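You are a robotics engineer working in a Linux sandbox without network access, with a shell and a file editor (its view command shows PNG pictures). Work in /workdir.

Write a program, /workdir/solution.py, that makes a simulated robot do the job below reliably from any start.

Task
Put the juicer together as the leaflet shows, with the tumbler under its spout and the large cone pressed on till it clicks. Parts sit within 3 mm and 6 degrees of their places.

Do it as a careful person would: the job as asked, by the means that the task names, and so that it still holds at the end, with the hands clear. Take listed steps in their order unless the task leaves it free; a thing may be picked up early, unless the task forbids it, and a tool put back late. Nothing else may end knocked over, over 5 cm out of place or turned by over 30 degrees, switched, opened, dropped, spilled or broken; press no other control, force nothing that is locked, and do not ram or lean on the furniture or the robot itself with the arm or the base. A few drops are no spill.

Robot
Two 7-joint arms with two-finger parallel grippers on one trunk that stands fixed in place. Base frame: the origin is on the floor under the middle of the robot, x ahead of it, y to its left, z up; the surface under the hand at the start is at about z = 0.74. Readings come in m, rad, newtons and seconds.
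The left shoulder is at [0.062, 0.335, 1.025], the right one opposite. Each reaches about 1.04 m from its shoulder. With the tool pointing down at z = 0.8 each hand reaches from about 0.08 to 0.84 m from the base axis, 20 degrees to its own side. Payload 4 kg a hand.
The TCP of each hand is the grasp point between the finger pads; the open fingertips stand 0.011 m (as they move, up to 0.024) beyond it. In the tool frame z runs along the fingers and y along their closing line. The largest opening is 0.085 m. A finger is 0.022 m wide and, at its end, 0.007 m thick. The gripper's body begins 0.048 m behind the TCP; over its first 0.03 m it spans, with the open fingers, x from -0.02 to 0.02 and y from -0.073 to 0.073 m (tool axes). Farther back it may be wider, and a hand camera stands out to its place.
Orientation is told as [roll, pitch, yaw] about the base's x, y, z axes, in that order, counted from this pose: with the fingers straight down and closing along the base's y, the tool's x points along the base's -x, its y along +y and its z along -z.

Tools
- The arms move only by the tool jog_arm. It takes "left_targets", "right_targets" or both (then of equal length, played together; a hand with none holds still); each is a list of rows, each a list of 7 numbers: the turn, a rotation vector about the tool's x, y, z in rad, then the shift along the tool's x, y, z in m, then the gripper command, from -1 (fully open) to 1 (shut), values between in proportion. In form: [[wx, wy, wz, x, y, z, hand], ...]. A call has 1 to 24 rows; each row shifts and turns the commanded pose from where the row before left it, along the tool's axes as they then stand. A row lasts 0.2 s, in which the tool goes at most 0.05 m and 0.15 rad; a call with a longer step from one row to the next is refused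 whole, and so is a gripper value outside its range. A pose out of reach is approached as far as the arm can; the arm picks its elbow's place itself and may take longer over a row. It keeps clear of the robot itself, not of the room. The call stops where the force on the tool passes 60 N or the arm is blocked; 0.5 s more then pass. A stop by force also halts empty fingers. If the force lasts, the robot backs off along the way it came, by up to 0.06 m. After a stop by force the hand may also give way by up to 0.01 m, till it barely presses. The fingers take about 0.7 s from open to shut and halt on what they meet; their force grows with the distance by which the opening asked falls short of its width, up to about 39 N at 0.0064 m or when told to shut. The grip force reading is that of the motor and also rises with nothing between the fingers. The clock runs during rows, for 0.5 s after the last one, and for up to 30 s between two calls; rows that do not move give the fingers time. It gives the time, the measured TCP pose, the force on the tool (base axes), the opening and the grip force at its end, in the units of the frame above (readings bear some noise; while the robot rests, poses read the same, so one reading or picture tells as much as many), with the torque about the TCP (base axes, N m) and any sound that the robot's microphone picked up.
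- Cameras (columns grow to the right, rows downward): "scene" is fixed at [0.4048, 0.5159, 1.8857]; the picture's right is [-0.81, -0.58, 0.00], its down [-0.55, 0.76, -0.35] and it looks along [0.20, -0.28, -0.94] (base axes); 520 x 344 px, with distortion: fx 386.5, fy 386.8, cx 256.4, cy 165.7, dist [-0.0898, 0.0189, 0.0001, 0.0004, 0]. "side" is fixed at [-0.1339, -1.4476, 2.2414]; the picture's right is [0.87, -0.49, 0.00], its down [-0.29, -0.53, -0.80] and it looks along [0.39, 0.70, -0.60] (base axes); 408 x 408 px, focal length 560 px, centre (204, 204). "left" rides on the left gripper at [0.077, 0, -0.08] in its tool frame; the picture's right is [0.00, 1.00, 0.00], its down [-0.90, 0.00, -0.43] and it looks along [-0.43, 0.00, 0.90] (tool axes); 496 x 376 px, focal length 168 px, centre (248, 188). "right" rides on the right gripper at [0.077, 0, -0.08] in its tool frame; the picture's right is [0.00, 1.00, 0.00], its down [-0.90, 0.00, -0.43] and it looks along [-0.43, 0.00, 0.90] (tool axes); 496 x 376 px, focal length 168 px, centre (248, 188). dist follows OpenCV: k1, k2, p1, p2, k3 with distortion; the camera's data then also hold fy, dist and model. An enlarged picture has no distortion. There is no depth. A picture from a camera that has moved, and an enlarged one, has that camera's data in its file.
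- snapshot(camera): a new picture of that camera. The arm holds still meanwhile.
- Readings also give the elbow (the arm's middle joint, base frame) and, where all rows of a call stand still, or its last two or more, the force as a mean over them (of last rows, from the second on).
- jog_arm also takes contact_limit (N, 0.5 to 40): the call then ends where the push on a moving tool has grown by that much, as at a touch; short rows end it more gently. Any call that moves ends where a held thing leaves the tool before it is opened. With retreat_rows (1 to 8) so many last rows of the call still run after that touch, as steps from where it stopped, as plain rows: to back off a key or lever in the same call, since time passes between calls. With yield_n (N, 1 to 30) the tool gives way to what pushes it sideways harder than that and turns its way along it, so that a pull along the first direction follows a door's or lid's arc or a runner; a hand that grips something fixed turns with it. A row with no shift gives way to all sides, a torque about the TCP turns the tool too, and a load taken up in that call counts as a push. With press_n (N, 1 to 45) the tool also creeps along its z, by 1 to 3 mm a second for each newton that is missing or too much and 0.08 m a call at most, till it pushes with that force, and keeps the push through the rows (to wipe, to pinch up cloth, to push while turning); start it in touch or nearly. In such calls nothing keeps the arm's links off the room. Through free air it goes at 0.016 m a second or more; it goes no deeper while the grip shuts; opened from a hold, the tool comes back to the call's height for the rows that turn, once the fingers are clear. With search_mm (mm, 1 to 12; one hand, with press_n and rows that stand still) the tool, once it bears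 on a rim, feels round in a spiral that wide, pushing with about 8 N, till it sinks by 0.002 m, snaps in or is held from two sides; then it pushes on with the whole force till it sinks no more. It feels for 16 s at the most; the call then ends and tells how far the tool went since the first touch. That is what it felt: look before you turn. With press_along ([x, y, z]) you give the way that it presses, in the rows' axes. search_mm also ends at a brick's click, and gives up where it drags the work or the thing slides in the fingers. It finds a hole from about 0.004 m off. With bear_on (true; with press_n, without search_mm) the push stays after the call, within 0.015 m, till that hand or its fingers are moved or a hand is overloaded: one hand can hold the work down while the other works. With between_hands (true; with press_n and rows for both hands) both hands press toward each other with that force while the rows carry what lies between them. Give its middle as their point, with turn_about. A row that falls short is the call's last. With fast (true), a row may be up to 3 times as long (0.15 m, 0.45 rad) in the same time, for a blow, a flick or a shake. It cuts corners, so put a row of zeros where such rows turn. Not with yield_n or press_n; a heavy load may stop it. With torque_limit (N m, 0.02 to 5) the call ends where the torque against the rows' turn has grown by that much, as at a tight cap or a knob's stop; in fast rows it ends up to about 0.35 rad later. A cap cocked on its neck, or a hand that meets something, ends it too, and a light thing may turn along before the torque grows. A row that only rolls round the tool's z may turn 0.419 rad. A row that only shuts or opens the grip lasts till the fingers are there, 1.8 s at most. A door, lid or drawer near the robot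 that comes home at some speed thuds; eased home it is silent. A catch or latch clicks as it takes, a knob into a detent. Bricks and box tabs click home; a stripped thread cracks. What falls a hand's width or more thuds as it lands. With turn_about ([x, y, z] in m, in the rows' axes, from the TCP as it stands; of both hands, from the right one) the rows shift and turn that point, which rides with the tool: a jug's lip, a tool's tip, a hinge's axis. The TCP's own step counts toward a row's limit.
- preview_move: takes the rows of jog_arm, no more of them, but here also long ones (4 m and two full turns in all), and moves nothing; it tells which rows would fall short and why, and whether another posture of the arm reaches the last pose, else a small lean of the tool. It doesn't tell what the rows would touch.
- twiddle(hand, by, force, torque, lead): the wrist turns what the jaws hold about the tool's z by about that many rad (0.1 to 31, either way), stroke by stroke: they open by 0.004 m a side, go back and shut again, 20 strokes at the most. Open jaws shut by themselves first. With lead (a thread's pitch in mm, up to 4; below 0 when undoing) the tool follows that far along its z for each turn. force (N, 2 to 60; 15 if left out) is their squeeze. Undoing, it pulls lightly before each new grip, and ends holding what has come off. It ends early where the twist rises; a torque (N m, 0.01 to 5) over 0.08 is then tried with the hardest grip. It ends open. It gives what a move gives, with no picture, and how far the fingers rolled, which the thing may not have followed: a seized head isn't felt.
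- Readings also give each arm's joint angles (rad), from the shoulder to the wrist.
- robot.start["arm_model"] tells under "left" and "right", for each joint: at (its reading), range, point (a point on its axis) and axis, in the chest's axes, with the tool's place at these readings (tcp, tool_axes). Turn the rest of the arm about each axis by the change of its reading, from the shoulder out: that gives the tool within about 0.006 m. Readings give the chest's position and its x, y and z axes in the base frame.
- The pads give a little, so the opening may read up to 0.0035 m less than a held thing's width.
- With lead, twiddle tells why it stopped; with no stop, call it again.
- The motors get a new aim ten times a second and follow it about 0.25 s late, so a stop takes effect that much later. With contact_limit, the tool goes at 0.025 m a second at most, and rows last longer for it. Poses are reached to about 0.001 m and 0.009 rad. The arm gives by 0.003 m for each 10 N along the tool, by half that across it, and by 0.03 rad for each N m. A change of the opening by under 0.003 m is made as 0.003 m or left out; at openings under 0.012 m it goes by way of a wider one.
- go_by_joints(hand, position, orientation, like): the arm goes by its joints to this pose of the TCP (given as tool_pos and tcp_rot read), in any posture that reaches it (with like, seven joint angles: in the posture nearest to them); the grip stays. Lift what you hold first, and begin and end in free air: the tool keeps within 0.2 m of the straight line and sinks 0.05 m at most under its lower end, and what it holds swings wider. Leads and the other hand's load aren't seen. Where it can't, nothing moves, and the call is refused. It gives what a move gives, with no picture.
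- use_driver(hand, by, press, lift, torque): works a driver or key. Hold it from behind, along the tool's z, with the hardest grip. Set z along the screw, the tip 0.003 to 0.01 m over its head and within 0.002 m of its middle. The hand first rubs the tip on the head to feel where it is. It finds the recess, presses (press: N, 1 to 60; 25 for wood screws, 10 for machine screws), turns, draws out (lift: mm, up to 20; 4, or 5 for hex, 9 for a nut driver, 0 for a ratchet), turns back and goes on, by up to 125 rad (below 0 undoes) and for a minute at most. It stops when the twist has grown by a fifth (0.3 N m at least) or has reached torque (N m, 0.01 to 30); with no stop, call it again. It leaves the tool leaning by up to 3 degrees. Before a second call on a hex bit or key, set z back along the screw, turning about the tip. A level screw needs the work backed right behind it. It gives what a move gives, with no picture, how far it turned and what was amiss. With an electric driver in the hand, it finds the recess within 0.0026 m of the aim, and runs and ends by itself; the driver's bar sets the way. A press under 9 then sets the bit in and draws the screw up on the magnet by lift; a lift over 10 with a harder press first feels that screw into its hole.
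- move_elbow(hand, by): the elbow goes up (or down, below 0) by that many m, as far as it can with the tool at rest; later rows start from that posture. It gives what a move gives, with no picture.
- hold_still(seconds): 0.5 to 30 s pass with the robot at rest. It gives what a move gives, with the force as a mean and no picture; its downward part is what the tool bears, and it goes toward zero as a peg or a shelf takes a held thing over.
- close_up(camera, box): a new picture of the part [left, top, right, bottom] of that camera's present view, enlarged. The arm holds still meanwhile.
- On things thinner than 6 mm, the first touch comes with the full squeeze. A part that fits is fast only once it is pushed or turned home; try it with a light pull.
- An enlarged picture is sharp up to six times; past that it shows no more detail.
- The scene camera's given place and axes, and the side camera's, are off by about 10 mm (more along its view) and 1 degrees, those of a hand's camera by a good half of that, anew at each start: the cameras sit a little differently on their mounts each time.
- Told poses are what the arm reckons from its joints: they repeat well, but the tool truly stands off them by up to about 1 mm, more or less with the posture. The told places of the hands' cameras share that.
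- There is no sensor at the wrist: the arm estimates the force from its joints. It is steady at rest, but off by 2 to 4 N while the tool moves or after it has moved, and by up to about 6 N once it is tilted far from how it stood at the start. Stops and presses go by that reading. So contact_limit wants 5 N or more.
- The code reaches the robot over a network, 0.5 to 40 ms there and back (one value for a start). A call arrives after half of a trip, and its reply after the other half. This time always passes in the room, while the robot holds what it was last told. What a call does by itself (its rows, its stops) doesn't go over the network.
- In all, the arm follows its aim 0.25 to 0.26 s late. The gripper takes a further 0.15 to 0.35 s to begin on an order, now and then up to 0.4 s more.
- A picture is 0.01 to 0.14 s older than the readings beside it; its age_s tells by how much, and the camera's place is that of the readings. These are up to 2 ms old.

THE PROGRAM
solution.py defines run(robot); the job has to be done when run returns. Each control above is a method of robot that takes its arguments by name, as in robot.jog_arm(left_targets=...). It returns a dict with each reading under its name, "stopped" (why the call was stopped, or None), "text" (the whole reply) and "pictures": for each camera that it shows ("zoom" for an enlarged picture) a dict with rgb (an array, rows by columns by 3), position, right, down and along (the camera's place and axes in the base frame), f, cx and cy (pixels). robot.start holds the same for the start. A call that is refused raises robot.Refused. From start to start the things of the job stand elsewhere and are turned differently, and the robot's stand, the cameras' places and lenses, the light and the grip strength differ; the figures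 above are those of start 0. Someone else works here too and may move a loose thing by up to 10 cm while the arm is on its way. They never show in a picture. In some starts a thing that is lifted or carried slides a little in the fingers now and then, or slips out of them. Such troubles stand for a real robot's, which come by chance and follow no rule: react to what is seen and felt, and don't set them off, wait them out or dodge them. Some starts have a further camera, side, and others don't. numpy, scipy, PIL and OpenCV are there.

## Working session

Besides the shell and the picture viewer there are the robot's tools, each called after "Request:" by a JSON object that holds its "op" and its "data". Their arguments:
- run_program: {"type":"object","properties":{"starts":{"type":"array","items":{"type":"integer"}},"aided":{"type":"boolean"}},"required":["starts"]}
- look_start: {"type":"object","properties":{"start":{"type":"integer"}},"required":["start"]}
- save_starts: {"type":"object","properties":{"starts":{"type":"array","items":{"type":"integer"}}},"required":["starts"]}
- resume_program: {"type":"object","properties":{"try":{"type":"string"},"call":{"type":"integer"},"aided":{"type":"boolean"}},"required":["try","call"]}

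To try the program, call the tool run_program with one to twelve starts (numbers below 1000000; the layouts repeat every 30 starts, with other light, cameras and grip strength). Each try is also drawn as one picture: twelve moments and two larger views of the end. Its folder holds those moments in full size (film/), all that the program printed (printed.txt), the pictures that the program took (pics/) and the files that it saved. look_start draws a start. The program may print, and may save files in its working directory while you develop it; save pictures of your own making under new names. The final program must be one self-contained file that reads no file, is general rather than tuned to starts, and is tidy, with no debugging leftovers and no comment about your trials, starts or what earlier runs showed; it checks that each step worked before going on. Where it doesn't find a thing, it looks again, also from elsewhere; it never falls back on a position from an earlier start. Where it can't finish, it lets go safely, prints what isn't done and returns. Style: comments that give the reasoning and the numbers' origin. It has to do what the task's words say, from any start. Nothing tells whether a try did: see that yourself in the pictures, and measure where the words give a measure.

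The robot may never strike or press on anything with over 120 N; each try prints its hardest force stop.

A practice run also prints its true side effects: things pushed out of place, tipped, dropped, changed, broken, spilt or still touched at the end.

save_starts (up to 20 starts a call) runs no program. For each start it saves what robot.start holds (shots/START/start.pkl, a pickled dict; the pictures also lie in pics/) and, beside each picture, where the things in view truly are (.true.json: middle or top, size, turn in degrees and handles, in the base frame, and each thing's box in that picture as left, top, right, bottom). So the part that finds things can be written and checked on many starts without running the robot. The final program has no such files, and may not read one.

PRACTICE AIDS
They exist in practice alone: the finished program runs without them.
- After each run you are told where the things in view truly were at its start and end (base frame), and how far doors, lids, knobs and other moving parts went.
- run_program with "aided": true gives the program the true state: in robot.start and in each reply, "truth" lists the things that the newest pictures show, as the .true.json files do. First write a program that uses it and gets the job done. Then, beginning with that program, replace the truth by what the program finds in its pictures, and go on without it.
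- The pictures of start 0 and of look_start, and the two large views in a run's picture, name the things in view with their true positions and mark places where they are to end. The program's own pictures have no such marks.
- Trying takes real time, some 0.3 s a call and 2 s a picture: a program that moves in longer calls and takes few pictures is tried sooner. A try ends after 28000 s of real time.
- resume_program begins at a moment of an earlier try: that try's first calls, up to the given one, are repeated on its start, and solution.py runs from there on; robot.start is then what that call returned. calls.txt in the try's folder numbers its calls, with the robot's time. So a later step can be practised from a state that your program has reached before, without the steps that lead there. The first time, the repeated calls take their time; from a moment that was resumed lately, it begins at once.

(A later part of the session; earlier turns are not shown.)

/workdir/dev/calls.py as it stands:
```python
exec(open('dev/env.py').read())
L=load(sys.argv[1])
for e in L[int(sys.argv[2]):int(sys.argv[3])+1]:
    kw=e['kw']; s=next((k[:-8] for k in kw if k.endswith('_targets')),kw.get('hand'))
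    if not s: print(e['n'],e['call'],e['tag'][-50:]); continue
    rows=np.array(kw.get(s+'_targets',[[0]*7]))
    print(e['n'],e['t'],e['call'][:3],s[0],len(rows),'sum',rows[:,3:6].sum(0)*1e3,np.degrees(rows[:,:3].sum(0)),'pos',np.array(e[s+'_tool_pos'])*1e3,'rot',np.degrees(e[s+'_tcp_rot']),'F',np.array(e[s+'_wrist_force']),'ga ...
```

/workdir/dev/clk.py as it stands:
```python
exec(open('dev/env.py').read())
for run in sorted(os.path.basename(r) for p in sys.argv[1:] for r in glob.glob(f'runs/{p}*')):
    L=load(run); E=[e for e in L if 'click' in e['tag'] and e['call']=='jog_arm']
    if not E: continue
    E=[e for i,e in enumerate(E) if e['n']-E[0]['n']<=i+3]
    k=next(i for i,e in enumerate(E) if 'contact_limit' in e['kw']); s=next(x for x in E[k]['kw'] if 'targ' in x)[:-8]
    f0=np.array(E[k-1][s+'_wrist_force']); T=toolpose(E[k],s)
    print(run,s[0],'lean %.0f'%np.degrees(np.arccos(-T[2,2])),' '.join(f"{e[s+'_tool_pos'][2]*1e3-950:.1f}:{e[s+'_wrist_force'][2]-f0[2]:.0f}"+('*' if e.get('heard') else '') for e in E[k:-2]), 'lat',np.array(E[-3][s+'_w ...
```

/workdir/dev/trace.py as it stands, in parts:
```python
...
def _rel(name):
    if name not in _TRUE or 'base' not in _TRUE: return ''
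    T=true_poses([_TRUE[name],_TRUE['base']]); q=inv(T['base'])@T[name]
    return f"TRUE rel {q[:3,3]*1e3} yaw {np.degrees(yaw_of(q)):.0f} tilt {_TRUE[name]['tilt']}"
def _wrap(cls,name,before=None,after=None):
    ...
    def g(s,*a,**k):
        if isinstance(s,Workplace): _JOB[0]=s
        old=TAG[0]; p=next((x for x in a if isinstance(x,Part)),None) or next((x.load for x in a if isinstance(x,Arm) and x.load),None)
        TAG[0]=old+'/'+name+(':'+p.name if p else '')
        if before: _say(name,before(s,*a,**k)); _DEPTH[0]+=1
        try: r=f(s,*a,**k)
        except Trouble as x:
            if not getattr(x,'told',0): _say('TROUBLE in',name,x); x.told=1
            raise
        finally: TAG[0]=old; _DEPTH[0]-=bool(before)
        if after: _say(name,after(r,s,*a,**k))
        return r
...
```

Request:
{"op": "run_program", "data": {"starts": [9,13,15,16,17,18,19,2,3,5,6,44], "aided": true}}

```text
start 9: the program ran to its end; ended at 738 s after 462 calls; force stops 0; side effects: none; picture: runs/019_start9/film.png
truly, at the start (base frame, m): juicer base middle [0.609, 0.11, 0.8], turned -92.0 degrees; drip block middle [0.47, 0.245, 0.748], turned -57.0 degrees; amber tumbler middle [0.784, 0.133, 0.774], turned 26.0 degrees; drive shaft middle [0.63, -0.077, 0.777], turned -85.0 degrees; juice bowl middle [0.694, 0.297, 0.764], turned -114.0 degrees; pulp strainer middle [0.773, -0.132, 0.76], turned -82.0 degrees; small cone middle [0.442, 0.388, 0.764], turned 31.0 degrees; dust cover middle [0.631, 0.538, 0.78], turned -178.0 degrees; large cone middle [0.459, -0.145, 0.771], turned -73.0 degrees; shaft stand middle [0.63, -0.077, 0.749], turned -85.0 degrees
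truly, at the end (base frame, m): juicer base middle [0.609, 0.11, 0.8], turned -92.0 degrees; drip block middle [0.535, 0.112, 0.762], turned -92.0 degrees; amber tumbler middle [0.535, 0.111, 0.804], turned 51.0 degrees; drive shaft middle [0.645, 0.108, 0.878], turned -92.0 degrees; juice bowl middle [0.629, 0.109, 0.869], turned -92.0 degrees; pulp strainer middle [0.645, 0.109, 0.89], turned -60.0 degrees; small cone middle [0.646, 0.108, 0.9], turned 28.0 degrees; dust cover middle [0.645, 0.109, 0.936], turned 135.0 degrees; large cone middle [0.646, 0.108, 0.907], turned -47.0 degrees

start 13: the program ran to its end; ended at 1334 s after 599 calls; force stops 0; side effects: none; picture: runs/019_start13/film.png
truly, at the start (base frame, m): juicer base middle [0.623, -0.068, 0.8], turned -94.0 degrees; drip block middle [0.463, 0.247, 0.748], turned -83.0 degrees; amber tumbler middle [0.449, 0.02, 0.774], turned -10.0 degrees; drive shaft middle [0.526, -0.245, 0.777], turned -109.0 degrees; juice bowl middle [0.689, 0.124, 0.764], turned -113.0 degrees; pulp strainer middle [0.696, -0.294, 0.76], turned 49.0 degrees; small cone middle [0.552, 0.177, 0.764], turned -6.0 degrees; dust cover middle [0.73, 0.343, 0.78], turned -70.0 degrees; large cone middle [0.497, -0.405, 0.771], turned 33.0 degrees; shaft stand middle [0.526, -0.245, 0.749], turned -109.0 degrees
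truly, at the end (base frame, m): 
Stopped: the strainer could not be put in its place. Not in place: strainer, small cone, large cone, cover

start 15: the program ran to its end; ended at 760 s after 481 calls; force stops 0; side effects: none; picture: runs/019_start15/film.png
truly, at the start (base frame, m): juicer base middle [0.642, 0.135, 0.8], turned -92.0 degrees; drip block middle [0.45, 0.097, 0.748], turned 152.0 degrees; amber tumbler middle [0.722, -0.265, 0.774], turned -81.0 degrees; drive shaft middle [0.607, -0.14, 0.777], turned -84.0 degrees; juice bowl middle [0.708, 0.33, 0.764], turned -119.0 degrees; pulp strainer middle [0.783, -0.076, 0.76], turned 5.0 degrees; small cone middle [0.551, 0.278, 0.764], turned -123.0 degrees; dust cover middle [0.733, 0.553, 0.78], turned 71.0 degrees; large cone middle [0.485, -0.03, 0.771], turned 119.0 degrees; shaft stand middle [0.607, -0.14, 0.749], turned -84.0 degrees
truly, at the end (base frame, m): juicer base middle [0.642, 0.135, 0.8], turned -92.0 degrees; drip block middle [0.568, 0.136, 0.762], turned -91.0 degrees; amber tumbler middle [0.569, 0.137, 0.804], turned -38.0 degrees; drive shaft middle [0.679, 0.134, 0.878], turned -92.0 degrees; juice bowl middle [0.663, 0.134, 0.869], turned -90.0 degrees; pulp strainer middle [0.679, 0.134, 0.89], turned 24.0 degrees; small cone middle [0.679, 0.134, 0.9], turned -152.0 degrees; dust cover middle [0.68, 0.134, 0.936], turned 44.0 degrees; large cone middle [0.679, 0.134, 0.907], turned 103.0 degrees

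start 16: the program ran to its end; ended at 1774 s after 603 calls; force stops 0; side effects: none; picture: runs/019_start16/film.png
truly, at the start (base frame, m): juicer base middle [0.616, 0.01, 0.8], turned -88.0 degrees; drip block middle [0.413, 0.311, 0.748], turned -166.0 degrees; amber tumbler middle [0.478, 0.164, 0.774], turned 94.0 degrees; drive shaft middle [0.396, -0.174, 0.777], turned -113.0 degrees; juice bowl middle [0.682, 0.189, 0.764], turned -113.0 degrees; pulp strainer middle [0.737, -0.183, 0.76], turned 103.0 degrees; small cone middle [0.459, -0.024, 0.764], turned 179.0 degrees; dust cover middle [0.686, 0.424, 0.78], turned -158.0 degrees; large cone middle [0.583, -0.171, 0.771], turned 159.0 degrees; shaft stand middle [0.396, -0.174, 0.749], turned -113.0 degrees
truly, at the end (base frame, m): juicer base middle [0.616, 0.01, 0.8], turned -88.0 degrees; drip block middle [0.542, 0.007, 0.762], turned 92.0 degrees; amber tumbler middle [0.511, -0.165, 0.765], turned 59.0 degrees; drive shaft middle [0.396, -0.174, 0.777], turned -113.0 degrees; juice bowl middle [0.682, 0.189, 0.764], turned -113.0 degrees; pulp strainer middle [0.737, -0.183, 0.76], turned 103.0 degrees; small cone middle [0.459, -0.024, 0.764], turned 179.0 degrees; dust cover middle [0.686, 0.424, 0.78], turned -158.0 degrees; large cone middle [0.584, -0.171, 0.771], turned 159.0 degrees
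Stopped: the tumbler could not be put in its place. Not in place: tumbler, shaft, bowl, strainer, small cone, large cone, cover

start 17: the program ran to its end; ended at 1159 s after 611 calls; force stops 0; side effects: none; picture: runs/019_start17/film.png
truly, at the start (base frame, m): juicer base middle [0.654, -0.105, 0.8], turned -122.0 degrees; drip block middle [0.587, 0.108, 0.748], turned -33.0 degrees; amber tumbler middle [0.456, -0.033, 0.774], turned -121.0 degrees; drive shaft middle [0.51, -0.262, 0.777], turned -122.0 degrees; juice bowl middle [0.766, 0.131, 0.764], turned -121.0 degrees; pulp strainer middle [0.677, -0.42, 0.76], turned -41.0 degrees; small cone middle [0.71, 0.332, 0.764], turned -77.0 degrees; dust cover middle [0.587, 0.355, 0.78], turned 177.0 degrees; large cone middle [0.477, -0.389, 0.771], turned -120.0 degrees; shaft stand middle [0.51, -0.262, 0.749], turned -122.0 degrees
truly, at the end (base frame, m): juicer base middle [0.654, -0.105, 0.8], turned -122.0 degrees; drip block middle [0.591, -0.066, 0.762], turned -122.0 degrees; amber tumbler middle [0.591, -0.064, 0.804], turned 55.0 degrees; drive shaft middle [0.685, -0.124, 0.878], turned -62.0 degrees; juice bowl middle [0.672, -0.115, 0.869], turned -121.0 degrees; pulp strainer middle [0.685, -0.123, 0.89], turned -15.0 degrees; small cone middle [0.685, -0.124, 0.9], turned -60.0 degrees; dust cover middle [0.685, -0.124, 0.936], turned 98.0 degrees; large cone middle [0.685, -0.124, 0.907], turned -31.0 degrees; shaft stand middle [0.51, -0.262, 0.749], turned -122.0 degrees

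start 18: the program ran to its end; ended at 1722 s after 455 calls; force stops 0; side effects: none; picture: runs/019_start18/film.png
truly, at the start (base frame, m): juicer base middle [0.682, 0.067, 0.8], turned -89.0 degrees; drip block middle [0.479, 0.2, 0.748], turned -142.0 degrees; amber tumbler middle [0.717, -0.094, 0.774], turned -116.0 degrees; drive shaft middle [0.599, -0.155, 0.777], turned -120.0 degrees; juice bowl middle [0.691, 0.294, 0.764], turned -111.0 degrees; pulp strainer middle [0.691, -0.382, 0.76], turned -85.0 degrees; small cone middle [0.501, 0.069, 0.764], turned 151.0 degrees; dust cover middle [0.681, 0.508, 0.78], turned -167.0 degrees; large cone middle [0.64, -0.246, 0.771], turned 76.0 degrees; shaft stand middle [0.599, -0.155, 0.749], turned -120.0 degrees
truly, at the end (base frame, m): juicer base middle [0.682, 0.067, 0.8], turned -89.0 degrees; drip block middle [0.611, 0.066, 0.765], turned 90.0 degrees; amber tumbler middle [0.717, -0.094, 0.774], turned -116.0 degrees; drive shaft middle [0.599, -0.155, 0.777], turned -120.0 degrees; juice bowl middle [0.691, 0.294, 0.764], turned -111.0 degrees; pulp strainer middle [0.691, -0.382, 0.76], turned -85.0 degrees; small cone middle [0.501, 0.069, 0.764], turned 151.0 degrees; dust cover middle [0.681, 0.508, 0.78], turned -167.0 degrees; large cone middle [0.64, -0.246, 0.771], turned 76.0 degrees
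Stopped: the block could not be put in its place. Not in place: block, tumbler, shaft, bowl, strainer, small cone, large cone, cover

start 19: the program ran to its end; ended at 556 s after 246 calls; force stops 0; side effects: pressed on terrace grey with the arm or base; picture: runs/019_start19/film.png
truly, at the start (base frame, m): juicer base middle [0.707, 0.053, 0.8], turned -90.0 degrees; drip block middle [0.486, 0.171, 0.748], turned 32.0 degrees; amber tumbler middle [0.467, 0.069, 0.774], turned -31.0 degrees; drive shaft middle [0.515, -0.135, 0.777], turned -47.0 degrees; juice bowl middle [0.739, 0.24, 0.764], turned -112.0 degrees; pulp strainer middle [0.765, -0.193, 0.76], turned -66.0 degrees; small cone middle [0.595, 0.251, 0.764], turned -86.0 degrees; dust cover middle [0.468, 0.406, 0.78], turned -69.0 degrees; large cone middle [0.563, -0.291, 0.771], turned 71.0 degrees; shaft stand middle [0.515, -0.135, 0.749], turned -47.0 degrees
truly, at the end (base frame, m): juicer base middle [0.707, 0.053, 0.8], turned -90.0 degrees; drip block middle [0.633, 0.054, 0.762], turned -91.0 degrees; amber tumbler middle [0.633, 0.052, 0.804], turned -15.0 degrees; drive shaft middle [0.744, 0.051, 0.878], turned -30.0 degrees; juice bowl middle [0.714, 0.08, 0.905], turned -97.0 degrees; pulp strainer middle [0.765, -0.193, 0.76], turned -66.0 degrees; small cone middle [0.595, 0.251, 0.764], turned -86.0 degrees; dust cover middle [0.468, 0.406, 0.78], turned -69.0 degrees; large cone middle [0.563, -0.291, 0.771], turned 71.0 degrees; shaft stand middle [0.515, -0.135, 0.749], turned -47.0 degrees
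Stopped: the bowl could not be put in its place. Not in place: bowl, strainer, small cone, large cone, cover

start 2: the program ran to its end; ended at 970 s after 563 calls; force stops 0; side effects: none; picture: runs/019_start2/film.png
truly, at the start (base frame, m): juicer base middle [0.671, 0.075, 0.8], turned -95.0 degrees; drip block middle [0.49, -0.015, 0.748], turned 29.0 degrees; amber tumbler middle [0.574, -0.263, 0.774], turned -75.0 degrees; drive shaft middle [0.468, -0.165, 0.777], turned -101.0 degrees; juice bowl middle [0.735, 0.264, 0.764], turned -118.0 degrees; pulp strainer middle [0.717, -0.096, 0.76], turned -93.0 degrees; small cone middle [0.412, 0.292, 0.764], turned -115.0 degrees; dust cover middle [0.747, 0.469, 0.78], turned -35.0 degrees; large cone middle [0.7, -0.254, 0.771], turned 33.0 degrees; shaft stand middle [0.468, -0.165, 0.749], turned -101.0 degrees
truly, at the end (base frame, m): juicer base middle [0.671, 0.075, 0.8], turned -95.0 degrees; drip block middle [0.597, 0.081, 0.762], turned 86.0 degrees; amber tumbler middle [0.597, 0.082, 0.804], turned 95.0 degrees; drive shaft middle [0.707, 0.072, 0.878], turned -94.0 degrees; juice bowl middle [0.69, 0.073, 0.869], turned -94.0 degrees; pulp strainer middle [0.706, 0.072, 0.89], turned -81.0 degrees; small cone middle [0.707, 0.073, 0.9], turned -34.0 degrees; dust cover middle [0.706, 0.072, 0.936], turned -74.0 degrees; large cone middle [0.707, 0.073, 0.907], turned 86.0 degrees

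start 3: the program ran to its end; ended at 461 s after 221 calls; force stops 0; side effects: none; picture: runs/019_start3/film.png
truly, at the start (base frame, m): juicer base middle [0.637, 0.072, 0.8], turned -84.0 degrees; drip block middle [0.412, 0.211, 0.748], turned -5.0 degrees; amber tumbler middle [0.522, 0.183, 0.774], turned -80.0 degrees; drive shaft middle [0.491, -0.056, 0.777], turned -85.0 degrees; juice bowl middle [0.686, 0.285, 0.764], turned -109.0 degrees; pulp strainer middle [0.802, -0.114, 0.76], turned -113.0 degrees; small cone middle [0.407, 0.315, 0.764], turned 86.0 degrees; dust cover middle [0.683, 0.463, 0.78], turned -92.0 degrees; large cone middle [0.645, -0.248, 0.771], turned 86.0 degrees; shaft stand middle [0.491, -0.056, 0.749], turned -85.0 degrees
truly, at the end (base frame, m): juicer base middle [0.637, 0.072, 0.8], turned -84.0 degrees; drip block middle [0.564, 0.064, 0.762], turned -84.0 degrees; amber tumbler middle [0.564, 0.064, 0.804], turned -88.0 degrees; drive shaft middle [0.639, 0.045, 0.859], turned 115.0 degrees; juice bowl middle [0.686, 0.285, 0.764], turned -109.0 degrees; pulp strainer middle [0.802, -0.114, 0.76], turned -113.0 degrees; small cone middle [0.407, 0.315, 0.764], turned 86.0 degrees; dust cover middle [0.683, 0.463, 0.78], turned -92.0 degrees; large cone middle [0.645, -0.248, 0.771], turned 86.0 degrees
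Stopped: the shaft could not be put in its place. Not in place: shaft, bowl, strainer, small cone, large cone, cover

start 5: the program ran to its end; ended at 813 s after 338 calls; force stops 0; side effects: none; picture: runs/019_start5/film.png
truly, at the start (base frame, m): juicer base middle [0.681, 0.086, 0.8], turned -76.0 degrees; drip block middle [0.463, 0.199, 0.748], turned -14.0 degrees; amber tumbler middle [0.411, 0.023, 0.774], turned 50.0 degrees; drive shaft middle [0.506, -0.15, 0.777], turned -66.0 degrees; juice bowl middle [0.603, 0.287, 0.764], turned -95.0 degrees; pulp strainer middle [0.724, -0.13, 0.76], turned -100.0 degrees; small cone middle [0.429, 0.333, 0.764], turned -4.0 degrees; dust cover middle [0.563, 0.459, 0.78], turned -74.0 degrees; large cone middle [0.538, -0.331, 0.771], turned 22.0 degrees; shaft stand middle [0.506, -0.15, 0.749], turned -66.0 degrees
truly, at the end (base frame, m): juicer base middle [0.681, 0.086, 0.8], turned -76.0 degrees; drip block middle [0.61, 0.069, 0.762], turned -76.0 degrees; amber tumbler middle [0.609, 0.069, 0.804], turned 50.0 degrees; drive shaft middle [0.716, 0.095, 0.878], turned -17.0 degrees; juice bowl middle [0.701, 0.092, 0.869], turned -77.0 degrees; pulp strainer middle [0.716, 0.096, 0.89], turned -87.0 degrees; small cone middle [0.749, 0.257, 0.758], turned -170.0 degrees; dust cover middle [0.563, 0.459, 0.78], turned -74.0 degrees; large cone middle [0.538, -0.331, 0.771], turned 22.0 degrees
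Stopped: the small cone could not be put in its place. Not in place: small cone, large cone, cover

start 6: the program ran to its end; ended at 1097 s after 574 calls; force stops 0; side effects: none; picture: runs/019_start6/film.png
truly, at the start (base frame, m): juicer base middle [0.718, 0.098, 0.8], turned -84.0 degrees; drip block middle [0.536, 0.134, 0.748], turned -159.0 degrees; amber tumbler middle [0.567, -0.281, 0.774], turned -25.0 degrees; drive shaft middle [0.625, -0.165, 0.777], turned -75.0 degrees; juice bowl middle [0.752, 0.301, 0.764], turned -107.0 degrees; pulp strainer middle [0.864, -0.1, 0.76], turned -59.0 degrees; small cone middle [0.535, 0.253, 0.764], turned -129.0 degrees; dust cover middle [0.509, 0.445, 0.78], turned -168.0 degrees; large cone middle [0.681, -0.045, 0.771], turned 12.0 degrees; shaft stand middle [0.625, -0.165, 0.749], turned -75.0 degrees
truly, at the end (base frame, m): juicer base middle [0.718, 0.098, 0.8], turned -84.0 degrees; drip block middle [0.644, 0.089, 0.762], turned -83.0 degrees; amber tumbler middle [0.645, 0.089, 0.804], turned 35.0 degrees; drive shaft middle [0.753, 0.102, 0.878], turned 96.0 degrees; juice bowl middle [0.738, 0.1, 0.869], turned -86.0 degrees; pulp strainer middle [0.753, 0.102, 0.89], turned -37.0 degrees; small cone middle [0.754, 0.102, 0.9], turned -84.0 degrees; dust cover middle [0.753, 0.103, 0.936], turned -146.0 degrees; large cone middle [0.754, 0.102, 0.907], turned 27.0 degrees

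start 44: the program ran to its end; ended at 329 s after 143 calls; force stops 0; side effects: none; picture: runs/019_start44/film.png
truly, at the start (base frame, m): juicer base middle [0.672, 0.149, 0.8], turned -86.0 degrees; drip block middle [0.497, 0.304, 0.748], turned 48.0 degrees; amber tumbler middle [0.725, -0.22, 0.774], turned 167.0 degrees; drive shaft middle [0.473, -0.028, 0.777], turned -84.0 degrees; juice bowl middle [0.696, 0.358, 0.764], turned -112.0 degrees; pulp strainer middle [0.807, -0.062, 0.76], turned 180.0 degrees; small cone middle [0.533, 0.45, 0.764], turned 32.0 degrees; dust cover middle [0.664, 0.573, 0.78], turned 117.0 degrees; large cone middle [0.64, -0.014, 0.771], turned 146.0 degrees; shaft stand middle [0.473, -0.028, 0.749], turned -84.0 degrees
truly, at the end (base frame, m): juicer base middle [0.672, 0.149, 0.8], turned -86.0 degrees; drip block middle [0.531, 0.244, 0.748], turned 134.0 degrees; amber tumbler middle [0.725, -0.22, 0.774], turned 167.0 degrees; drive shaft middle [0.473, -0.028, 0.777], turned -84.0 degrees; juice bowl middle [0.696, 0.358, 0.764], turned -112.0 degrees; pulp strainer middle [0.807, -0.062, 0.76], turned 180.0 degrees; small cone middle [0.533, 0.45, 0.764], turned 32.0 degrees; dust cover middle [0.664, 0.573, 0.78], turned 117.0 degrees; large cone middle [0.64, -0.014, 0.771], turned 146.0 degrees
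Stopped: the block could not be put in its place. Not in place: block, tumbler, shaft, bowl, strainer, small cone, large cone, cover
```

```bash
cd /workdir && mkdir -p dev/src_019 && cp src/*.py dev/src_019/ && for r in 9 15 17 2 6 13 16 18 19 3 5 44; do echo "## $r $(tail -1 runs/019_start$r/trace.txt | sed 's/   */ /g' | cut -c1-50)"; grep "STOP[!?] [dlf]\|TROUBLE\|Traceback\|left the tool" runs/019_start$r/trace.txt | sed 's/   */ /g; s/STOP. //; s/TROUBLE in//; s/TRUE rel//' | awk '{$2="";print}' | grep -v "seat it slipped" | cut -c1-90 | head -9; done; python dev/clk.py 019 | cut -c1-250
```

```text
## 9  462 737.5 END OK 1.6 real 1600 cpu 177
83  dropping tumbler at [109.8 0.8 74.1]
86  lies [105.1 -2.6 30.0] yaw 145 tilt 0
189  dropping bowl at [ -49.9 -157.3 87.9]
192  lies [ -48.6 -154.3 0.0] yaw -19 tilt 0
257  dropping strainer at [-90.7 158.6 103.3]
260  lies [-99.8 164.4 0.0] yaw 20 tilt 0
## 15  481 759.5 END OK 2.0 real 1560 cpu 122
197  dropping strainer at [-22.4 44.1 186.7]
200  lies [-69.3 122.4 -4.0] yaw 103 tilt 8
323  dropping large cone at [117.7 102.6 85.8]
326  lies [129.0 86.3 0.0] yaw -126 tilt 0
417  dropping cover at [ -29.2 -255.2 7.9]
420  lies [ -25.1 -255.3 0.0] yaw 152 tilt 0
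## 17  611 1159.1 END ['shaft'] 1.8 real 2371 cpu 324
123  dropping shaft at [ 45.7 126.7 37.7]
126  lies [ 44.7 125.7 0.0] yaw -5 tilt 0
148  force [ 0.8 -5.6 14.7] attend:shaft/examine:shaft/confirm:shaft
231  dropping bowl at [ 6.4 -28.7 187.0]
234  lies [ 29.6 -19.9 82.0] yaw 30 tilt 40
496  dropping cover at [ 110.2 -115.7 164.8]
499  lies [ 109.8 -123.7 -3.0] yaw -123 tilt 6
## 2  563 970.1 END OK 1.1 real 1942 cpu 184
80  dropping tumbler at [110.0 25.0 98.8]
83  lies [138.4 103.3 -12.0] yaw 75 tilt 87
216  dropping strainer at [-24.0 168.2 97.5]
219  lies [-18.3 172.9 0.0] yaw 3 tilt 0
420  dropping cover at [ -1.5 -67.9 212.4]
423  lies [ 41.0 -481.4 0.0] yaw 86 tilt 0
## 6  574 1096.8 END ['shaft'] 1.5 real 2152 cpu 237
43  take it is no longer where it was
101  dropping tumbler at [109.8 0.5 93.5]
104  lies [118.5 0.4 30.0] yaw 116 tilt 0
188  dropping shaft at [ 81.0 130.1 77.4]
191  lies [138.6 86.7 -3.0] yaw -140 tilt 90
440  STOP stopped in row 5 (left hand): the held thing left the tool; the commanded pose i
## 13  599 1334.0 END ['block?', 'tumbler?', 'shaft?', '
85  dropping tumbler at [115.1 -2.8 106.9]
88  lies [215.2 46.6 -14.0] yaw -129 tilt 87
237  dropping strainer at [-19.5 76.3 186.1]
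240  lies
282  take it is no longer where it was
305  take it is not between the fingers
340  take it is not between the fingers
364  take it is not between the fingers
422  take it is no longer where it was
## 16  603 1773.6 END ['tumbler', 'shaft', 'bowl', 'stra
83  dropping tumbler at [111.0 0.7 92.9]
86  lies [147.0 171.2 -4.0] yaw 147 tilt 87
145  examine the tumbler is not to be found
203  examine the tumbler is not to be found
259  examine the tumbler is not to be found
315  examine the tumbler is not to be found
371  examine the tumbler is not to be found
429  examine the tumbler is not to be found
486  examine the tumbler is not to be found
## 18  455 1721.7 END ['block', 'tumbler', 'shaft', 'bow
52  dropping block at [125.9 -18.1 97.4]
55  lies [107.0 -0.2 14.0] yaw 179 tilt 173
101  examine the block is not to be found
145  examine the block is not to be found
189  examine the block is not to be found
233  examine the block is not to be found
277  examine the block is not to be found
321  examine the block is not to be found
365  examine the block is not to be found
## 19  245 556.2 END ['shaft', 'bowl', 'strainer', 'smal
149  dropping bowl at [ -1.7 -30.6 187.1]
152  lies [ 13.1 -25.1 68.0] yaw -7 tilt 49
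163  confirm the right arm did not arrive: out of reach
174  confirm the right arm did not arrive: out of reach
185  confirm the right arm did not arrive: out of reach
196  confirm the right arm did not arrive: out of reach
207  confirm the right arm did not arrive: out of reach
218  confirm the right arm did not arrive: out of reach
220  unwind the right arm does not come up
## 3  221 460.7 END ['shaft', 'bowl', 'strainer', 'smal
126  dropping shaft at [ 9.8 4.5 135.4]
129  lies [ 12.5 6.5 119.0] yaw 1 tilt 5
159  plan_relay there is no room to take it
166  plan_relay there is no room to take it
173  plan_relay there is no room to take it
180  plan_relay there is no room to take it
189  plan_relay there is no room to take it
196  plan_relay there is no room to take it
203  plan_relay there is no room to take it
## 5  338 812.7 END ['small cone', 'large cone', 'cover
84  dropping tumbler at [224.7 -1.1 8.3]
87  lies [224.2 -1.6 0.0] yaw 130 tilt 0
239  dropping small cone at [ 77.2 -100.7 119.4]
242  lies [ -79.8 -150.4 -15.0] yaw -95 tilt 102
253  confirm the right arm did not arrive: stopped in row 18 (right hand): the arm was blo
263  confirm the right arm did not arrive: stopped in row 18 (right hand): the arm was blo
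273  confirm the right arm did not arrive: stopped in row 18 (right hand): the arm was blo
283  confirm the right arm did not arrive: stopped in row 18 (right hand): the arm was blo
293  confirm the right arm did not arrive: stopped in row 18 (right hand): the arm was blo
## 44  143 328.8 END ['block', 'tumbler', 'shaft', 'bowl
48  dropping block at [130.9 -36.5 72.4]
51  lies [ 170.0 -104.6 0.0] yaw -140 tilt 180
69  plan_relay there is no room to take it
78  plan_relay there is no room to take it
87  plan_relay there is no room to take it
96  plan_relay there is no room to take it
105  plan_relay there is no room to take it
114  plan_relay there is no room to take it
123  plan_relay there is no room to take it
019_start15 l lean 5 13.3:0 13.1:5 12.9:8 12.9:12 12.8:16 12.6:19 12.5:22 12.4:27 12.2:29 12.1:30 11.1:34* lat [-3.6  3.9] [0.5 0.7] 0.0
019_start17 r lean 10 14.4:3 14.3:5 14.2:8 14.1:12 14.1:15 14.1:19 14.0:22 13.6:26 13.6:28 13.5:33 13.5:35 12.7:38* lat [-1.3  0.7] [0.2 0.0] 0.0
019_start2 l lean 15 13.8:7 13.6:10 13.5:11 13.3:14 13.2:19 13.0:21 12.9:25 12.0:26* lat [-0.8  1.8] [0.3 0.1] 0.0
019_start6 l lean 21 14.5:6 14.3:9 14.1:12 14.0:14 13.9:17 14.0:19 12.7:21* lat [-0.9 -2.5] [ 0.2 -0.7] 0.0
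019_start9 l lean 5 13.4:1 13.2:4 13.3:8 13.2:10 13.1:13 13.0:17 12.9:21 12.9:24 12.7:28 12.6:31 11.8:33* lat [0.0 0.8] [ 1.3 -1.6] 0.0
```

```bash
cd /workdir && python dev/calls.py 019_start19 153 168 j | sed 's/   */ /g; s/sum .* pos/pos/; s/gap.*{}//' | cut -c1-200; python dev/calls.py 019_start19 216 223 j | sed 's/   */ /g; s/sum .* pos/pos/; s/gap.*{}//' | cut -c1-200; echo; python dev/calls.py 019_start5 243 258 j | sed 's/   */ /g; s/sum .* pos/pos/; s/gap.*{}//' | cut -c1-220
```

```text
153 242.7 jog l 1 pos [740.5 85.9 962.8] rot [ 0.2 20.3 146.1] F [-0.4 -0.2 -0.7]  [ 0.1 0.9 -0.5 0.9 0.3 1.1 0.1]
154 244.3 jog l 5 pos [ 718.4 100.9 1032.4] rot [ 0.2 20.3 146.1] F [ 1.4 2.1 -1.4]  [ 0.1 0.8 -0.5 0.9 0.3 1.2 0.1]
155 245.6 jog l 1 pos [ 718.4 100.9 1032.4] rot [ 0.2 20.3 146.1] F [ 1.4 2.0 -1.0]  [ 0.1 0.8 -0.5 0.9 0.3 1.2 0.1]
156 249.1 jog l 14 pos [652.6 0.9 932.6] rot [ -1.2 39.8 -135.7] F [ 1.2 1.5 -1.4]  [ 0.9 1.0 0.2 0.9 0.6 1.3 -1.7]
157 close_up /attend:bowl/examine:base/confirm:base
158 253.7 jog l 17 pos [ 478.5 499.9 1079.0] rot [ 0.3 0.0 -158.7] F [-0.1 0.0 -3.4]  [-0.4 0.3 0.0 1.3 -0.0 1.5 0.0]
159 259.1 jog r 24 pos [ 540.5 -200.3 973.7] rot [ 14.0 -30.9 0.3] F [-0.7 -0.4 1.3]  [ 0.1 0.2 -0.1 2.1 -0.5 0.3 -2.8]
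160 263.8 jog r 18 pos [591.0 17.8 904.4] rot [ 49.8 38.6 -92.7] F [ 0.0 -0.4 -1.4]  [ 0.2 2.1 -2.4 2.1 -0.1 -1.9 -3.1]
161 264.7 jog r 1 pos [590.9 19.8 906.9] rot [ 50.8 38.7 -91.9] F [-0.4 -0.5 -0.7]  stopped in row 1 (right hand): the arm was blocked (upper arm on somet [ 0.2 2.1 -2.4 2.1 -0.1 -1.9 -3.1]
162 265.4 jog r 1 pos [590.3 21.1 904.2] rot [ 49.9 38.8 -92.4] F [-0.1 -0.8 -0.2]  [ 0.2 2.1 -2.4 2.1 -0.1 -1.9 -3.1]
163 266.5 jog r 1 pos [590.8 22.4 906.3] rot [ 50.6 39.0 -91.9] F [ 0.7 -1.8 -1.1]  stopped in row 1 (right hand): the arm was blocked (upper arm on somet [ 0.2 2.1 -2.4 2.1 -0.1 -1.9 -3.1]
164 271.8 jog r 24 pos [ 527.3 -276.6 1005.2] rot [ -8.5 -24.4 45.8] F [-0.6 0.9 -0.1]  [-0.7 1.3 -2.2 1.9 -1.7 -1.7 -0.5]
165 276.0 jog r 18 pos [ 481.4 -499.8 1079.1] rot [ -0.1 -0.4 158.7] F [0.3 1.5 0.7]  [-1.1 0.9 -1.7 1.3 -2.3 -1.8 2.4]
166 279.7 jog r 15 pos [658.3 -3.3 931.2] rot [ 3.0 39.4 -118.2] F [ 0.7 -0.4 0.3]  [-0.3 1.3 -1.6 1.5 -1.7 -1.0 2.9]
167 close_up /attend:bowl/examine:base/confirm:base
168 283.9 jog r 15 pos [ 481.3 -500.3 1079.4] rot [ 0.2 -0.2 159.1] F [1.3 0.4 1.1]  [-1.1 0.9 -1.7 1.3 -2.3 -1.8 2.4]
216 465.9 jog r 1 pos [590.0 19.4 920.9] rot [ 50.9 39.1 -91.8] F [ 2.3 -0.5 -1.1]  stopped in row 1 (right hand): the arm was blocked (upper arm on somet [ 0.2 2.1 -2.4 2.1 -0.1 -2.0 -3.1]
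217 466.8 jog r 2 pos [588.1 24.2 903.5] rot [ 49.9 38.6 -92.3] F [ 1.1 -1.1 0.0]  [ 0.2 2.1 -2.4 2.1 -0.1 -1.9 -3.1]
218 467.5 jog r 1 pos [585.9 28.0 905.2] rot [ 50.2 38.8 -91.0] F [ 1.2 -1.1 -0.6]  [ 0.2 2.1 -2.4 2.1 -0.1 -1.9 -3.1]
219 469.4 jog r 24 pose [ 0.2 2.1 -2.4 2.1 -0.2 -2.0 -3.0]
220 470.7 jog r 9 pos [585.0 18.8 965.4] rot [ 50.2 35.6 -89.1] F [ 1.1 -0.7 -3.0]  [ 0.2 2.0 -2.4 2.1 -0.3 -2.0 -3.1]
221 476.1 jog r 24 pos [ 522.7 -286.3 1032.5] rot [ -9.5 -22.1 51.3] F [ 0.1 0.5 -0.2]  [-0.8 1.2 -2.2 1.8 -1.8 -1.7 -0.3]
222 480.0 jog r 17 pos [ 478.5 -499.7 1079.7] rot [ -0.2 -0.1 158.3] F [-1.3 1.7 1.0]  [-1.1 0.9 -1.7 1.3 -2.3 -1.8 2.4]
223 494.8 go_ r 1 pos [ 480.6 -499.7 1080.3] rot [ 0.0 0.1 158.9] F [-0.2 0.6 0.4] gap 0.0851 {'hand': 'right', 'position': [0.48, -0.5, 1.08], 'orientation': [0, 0, 2.771592653589793], 'like': [-0.37

243 373.2 jog l 1 pos [614.7 178.4 886.3] rot [ -0.4 15.3 127.7] F [-0.2 0.8 1.5]  [-0.3 0.8 -0.8 1.5 0.6 0.9 0.3]
244 374.9 jog l 6 pos [601.3 195.7 964.6] rot [ -0.5 15.3 127.7] F [-0.6 -0.4 0.1]  [-0.4 0.7 -0.9 1.5 0.5 1.0 0.4]
245 376.2 jog l 1 pos [601.3 195.6 964.4] rot [ -0.5 15.3 127.7] F [-0.3 -0.5 0.7]  [-0.4 0.7 -0.9 1.5 0.5 1.0 0.4]
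246 379.4 jog l 12 pos [ 480.9 501.5 1078.7] rot [ 0.1 -0.1 -158.9] F [ 0.4 -1.7 0.0]  [-0.8 0.4 -0.6 1.3 0.2 1.5 -0.2]
247 384.3 jog r 21 pos [644.6 52.9 942.6] rot [ 14.8 20.8 -69.0] F [ 0.8 -2.1 0.1]  [ 0.2 0.9 -0.6 1.0 0.2 1.0 1.3]
248 close_up /attend:small cone/examine:base/confirm:base
249 389.4 jog r 20 pos [650.4 24.7 934.4] rot [-26.1 11.2 156.6] F [ 0.9 -0.6 -0.6]  [ 0.5 0.7 0.0 1.4 -0.3 0.6 -0.7]
250 close_up /attend:small cone/examine:base/confirm:base
251 394.4 jog r 16 pos [ 478.9 -499.9 1079.9] rot [ 0.1 0.0 158.9] F [ 0.2 0.4 -1.6]  [-0.2 0.3 0.2 1.3 -0.1 1.5 0.1]
252 399.8 jog r 24 pos [ 524.6 -180.8 972.7] rot [ 13.8 -31.0 0.4] F [ 0.9 -1.7 0.3]  [ 0.5 0.2 0.3 2.1 -0.6 0.3 -2.7]
253 405.9 jog r 18 pos [566.1 46.7 919.5] rot [ 49.9 37.9 -92.4] F [ 3.0 -1.8 -1.5]  stopped in row 18 (right hand): the arm was blocked (upper arm on some [ 0.4 2.1 -2.4 2.1 -0.1 -2.0 -3.1]
254 411.3 jog r 24 pos [ 517.1 -266.5 1011.8] rot [ -8.6 -24.1 45.8] F [ 1.7 -0.4 -0.7]  [-0.7 1.3 -2.2 1.9 -1.7 -1.7 -0.5]
255 415.6 jog r 18 pos [ 479.7 -500.5 1080.5] rot [ -0.1 0.1 159.0] F [0.2 0.0 0.6]  [-1.1 0.9 -1.7 1.3 -2.2 -1.8 2.4]
256 429.0 go_ r 1 pos [ 480.1 -500.3 1080.0] rot [ 0.1 0.0 158.9] F [0.8 0.3 0.2] gap 0.0852 {'hand': 'right', 'position': [0.48, -0.5, 1.08], 'orientation': [0, 0, 2.771592653589793], 'like': [-0.37, 0.4, 0, 1.3, 0, 1.4
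257 433.8 jog r 21 pos [647.2 52.5 945.2] rot [ 15.0 21.1 -69.1] F [ 0.5 -1.8 1.1]  [ 0.2 0.9 -0.6 1.0 0.2 1.0 1.3]
258 close_up /attend:small cone/examine:base/confirm:base
```

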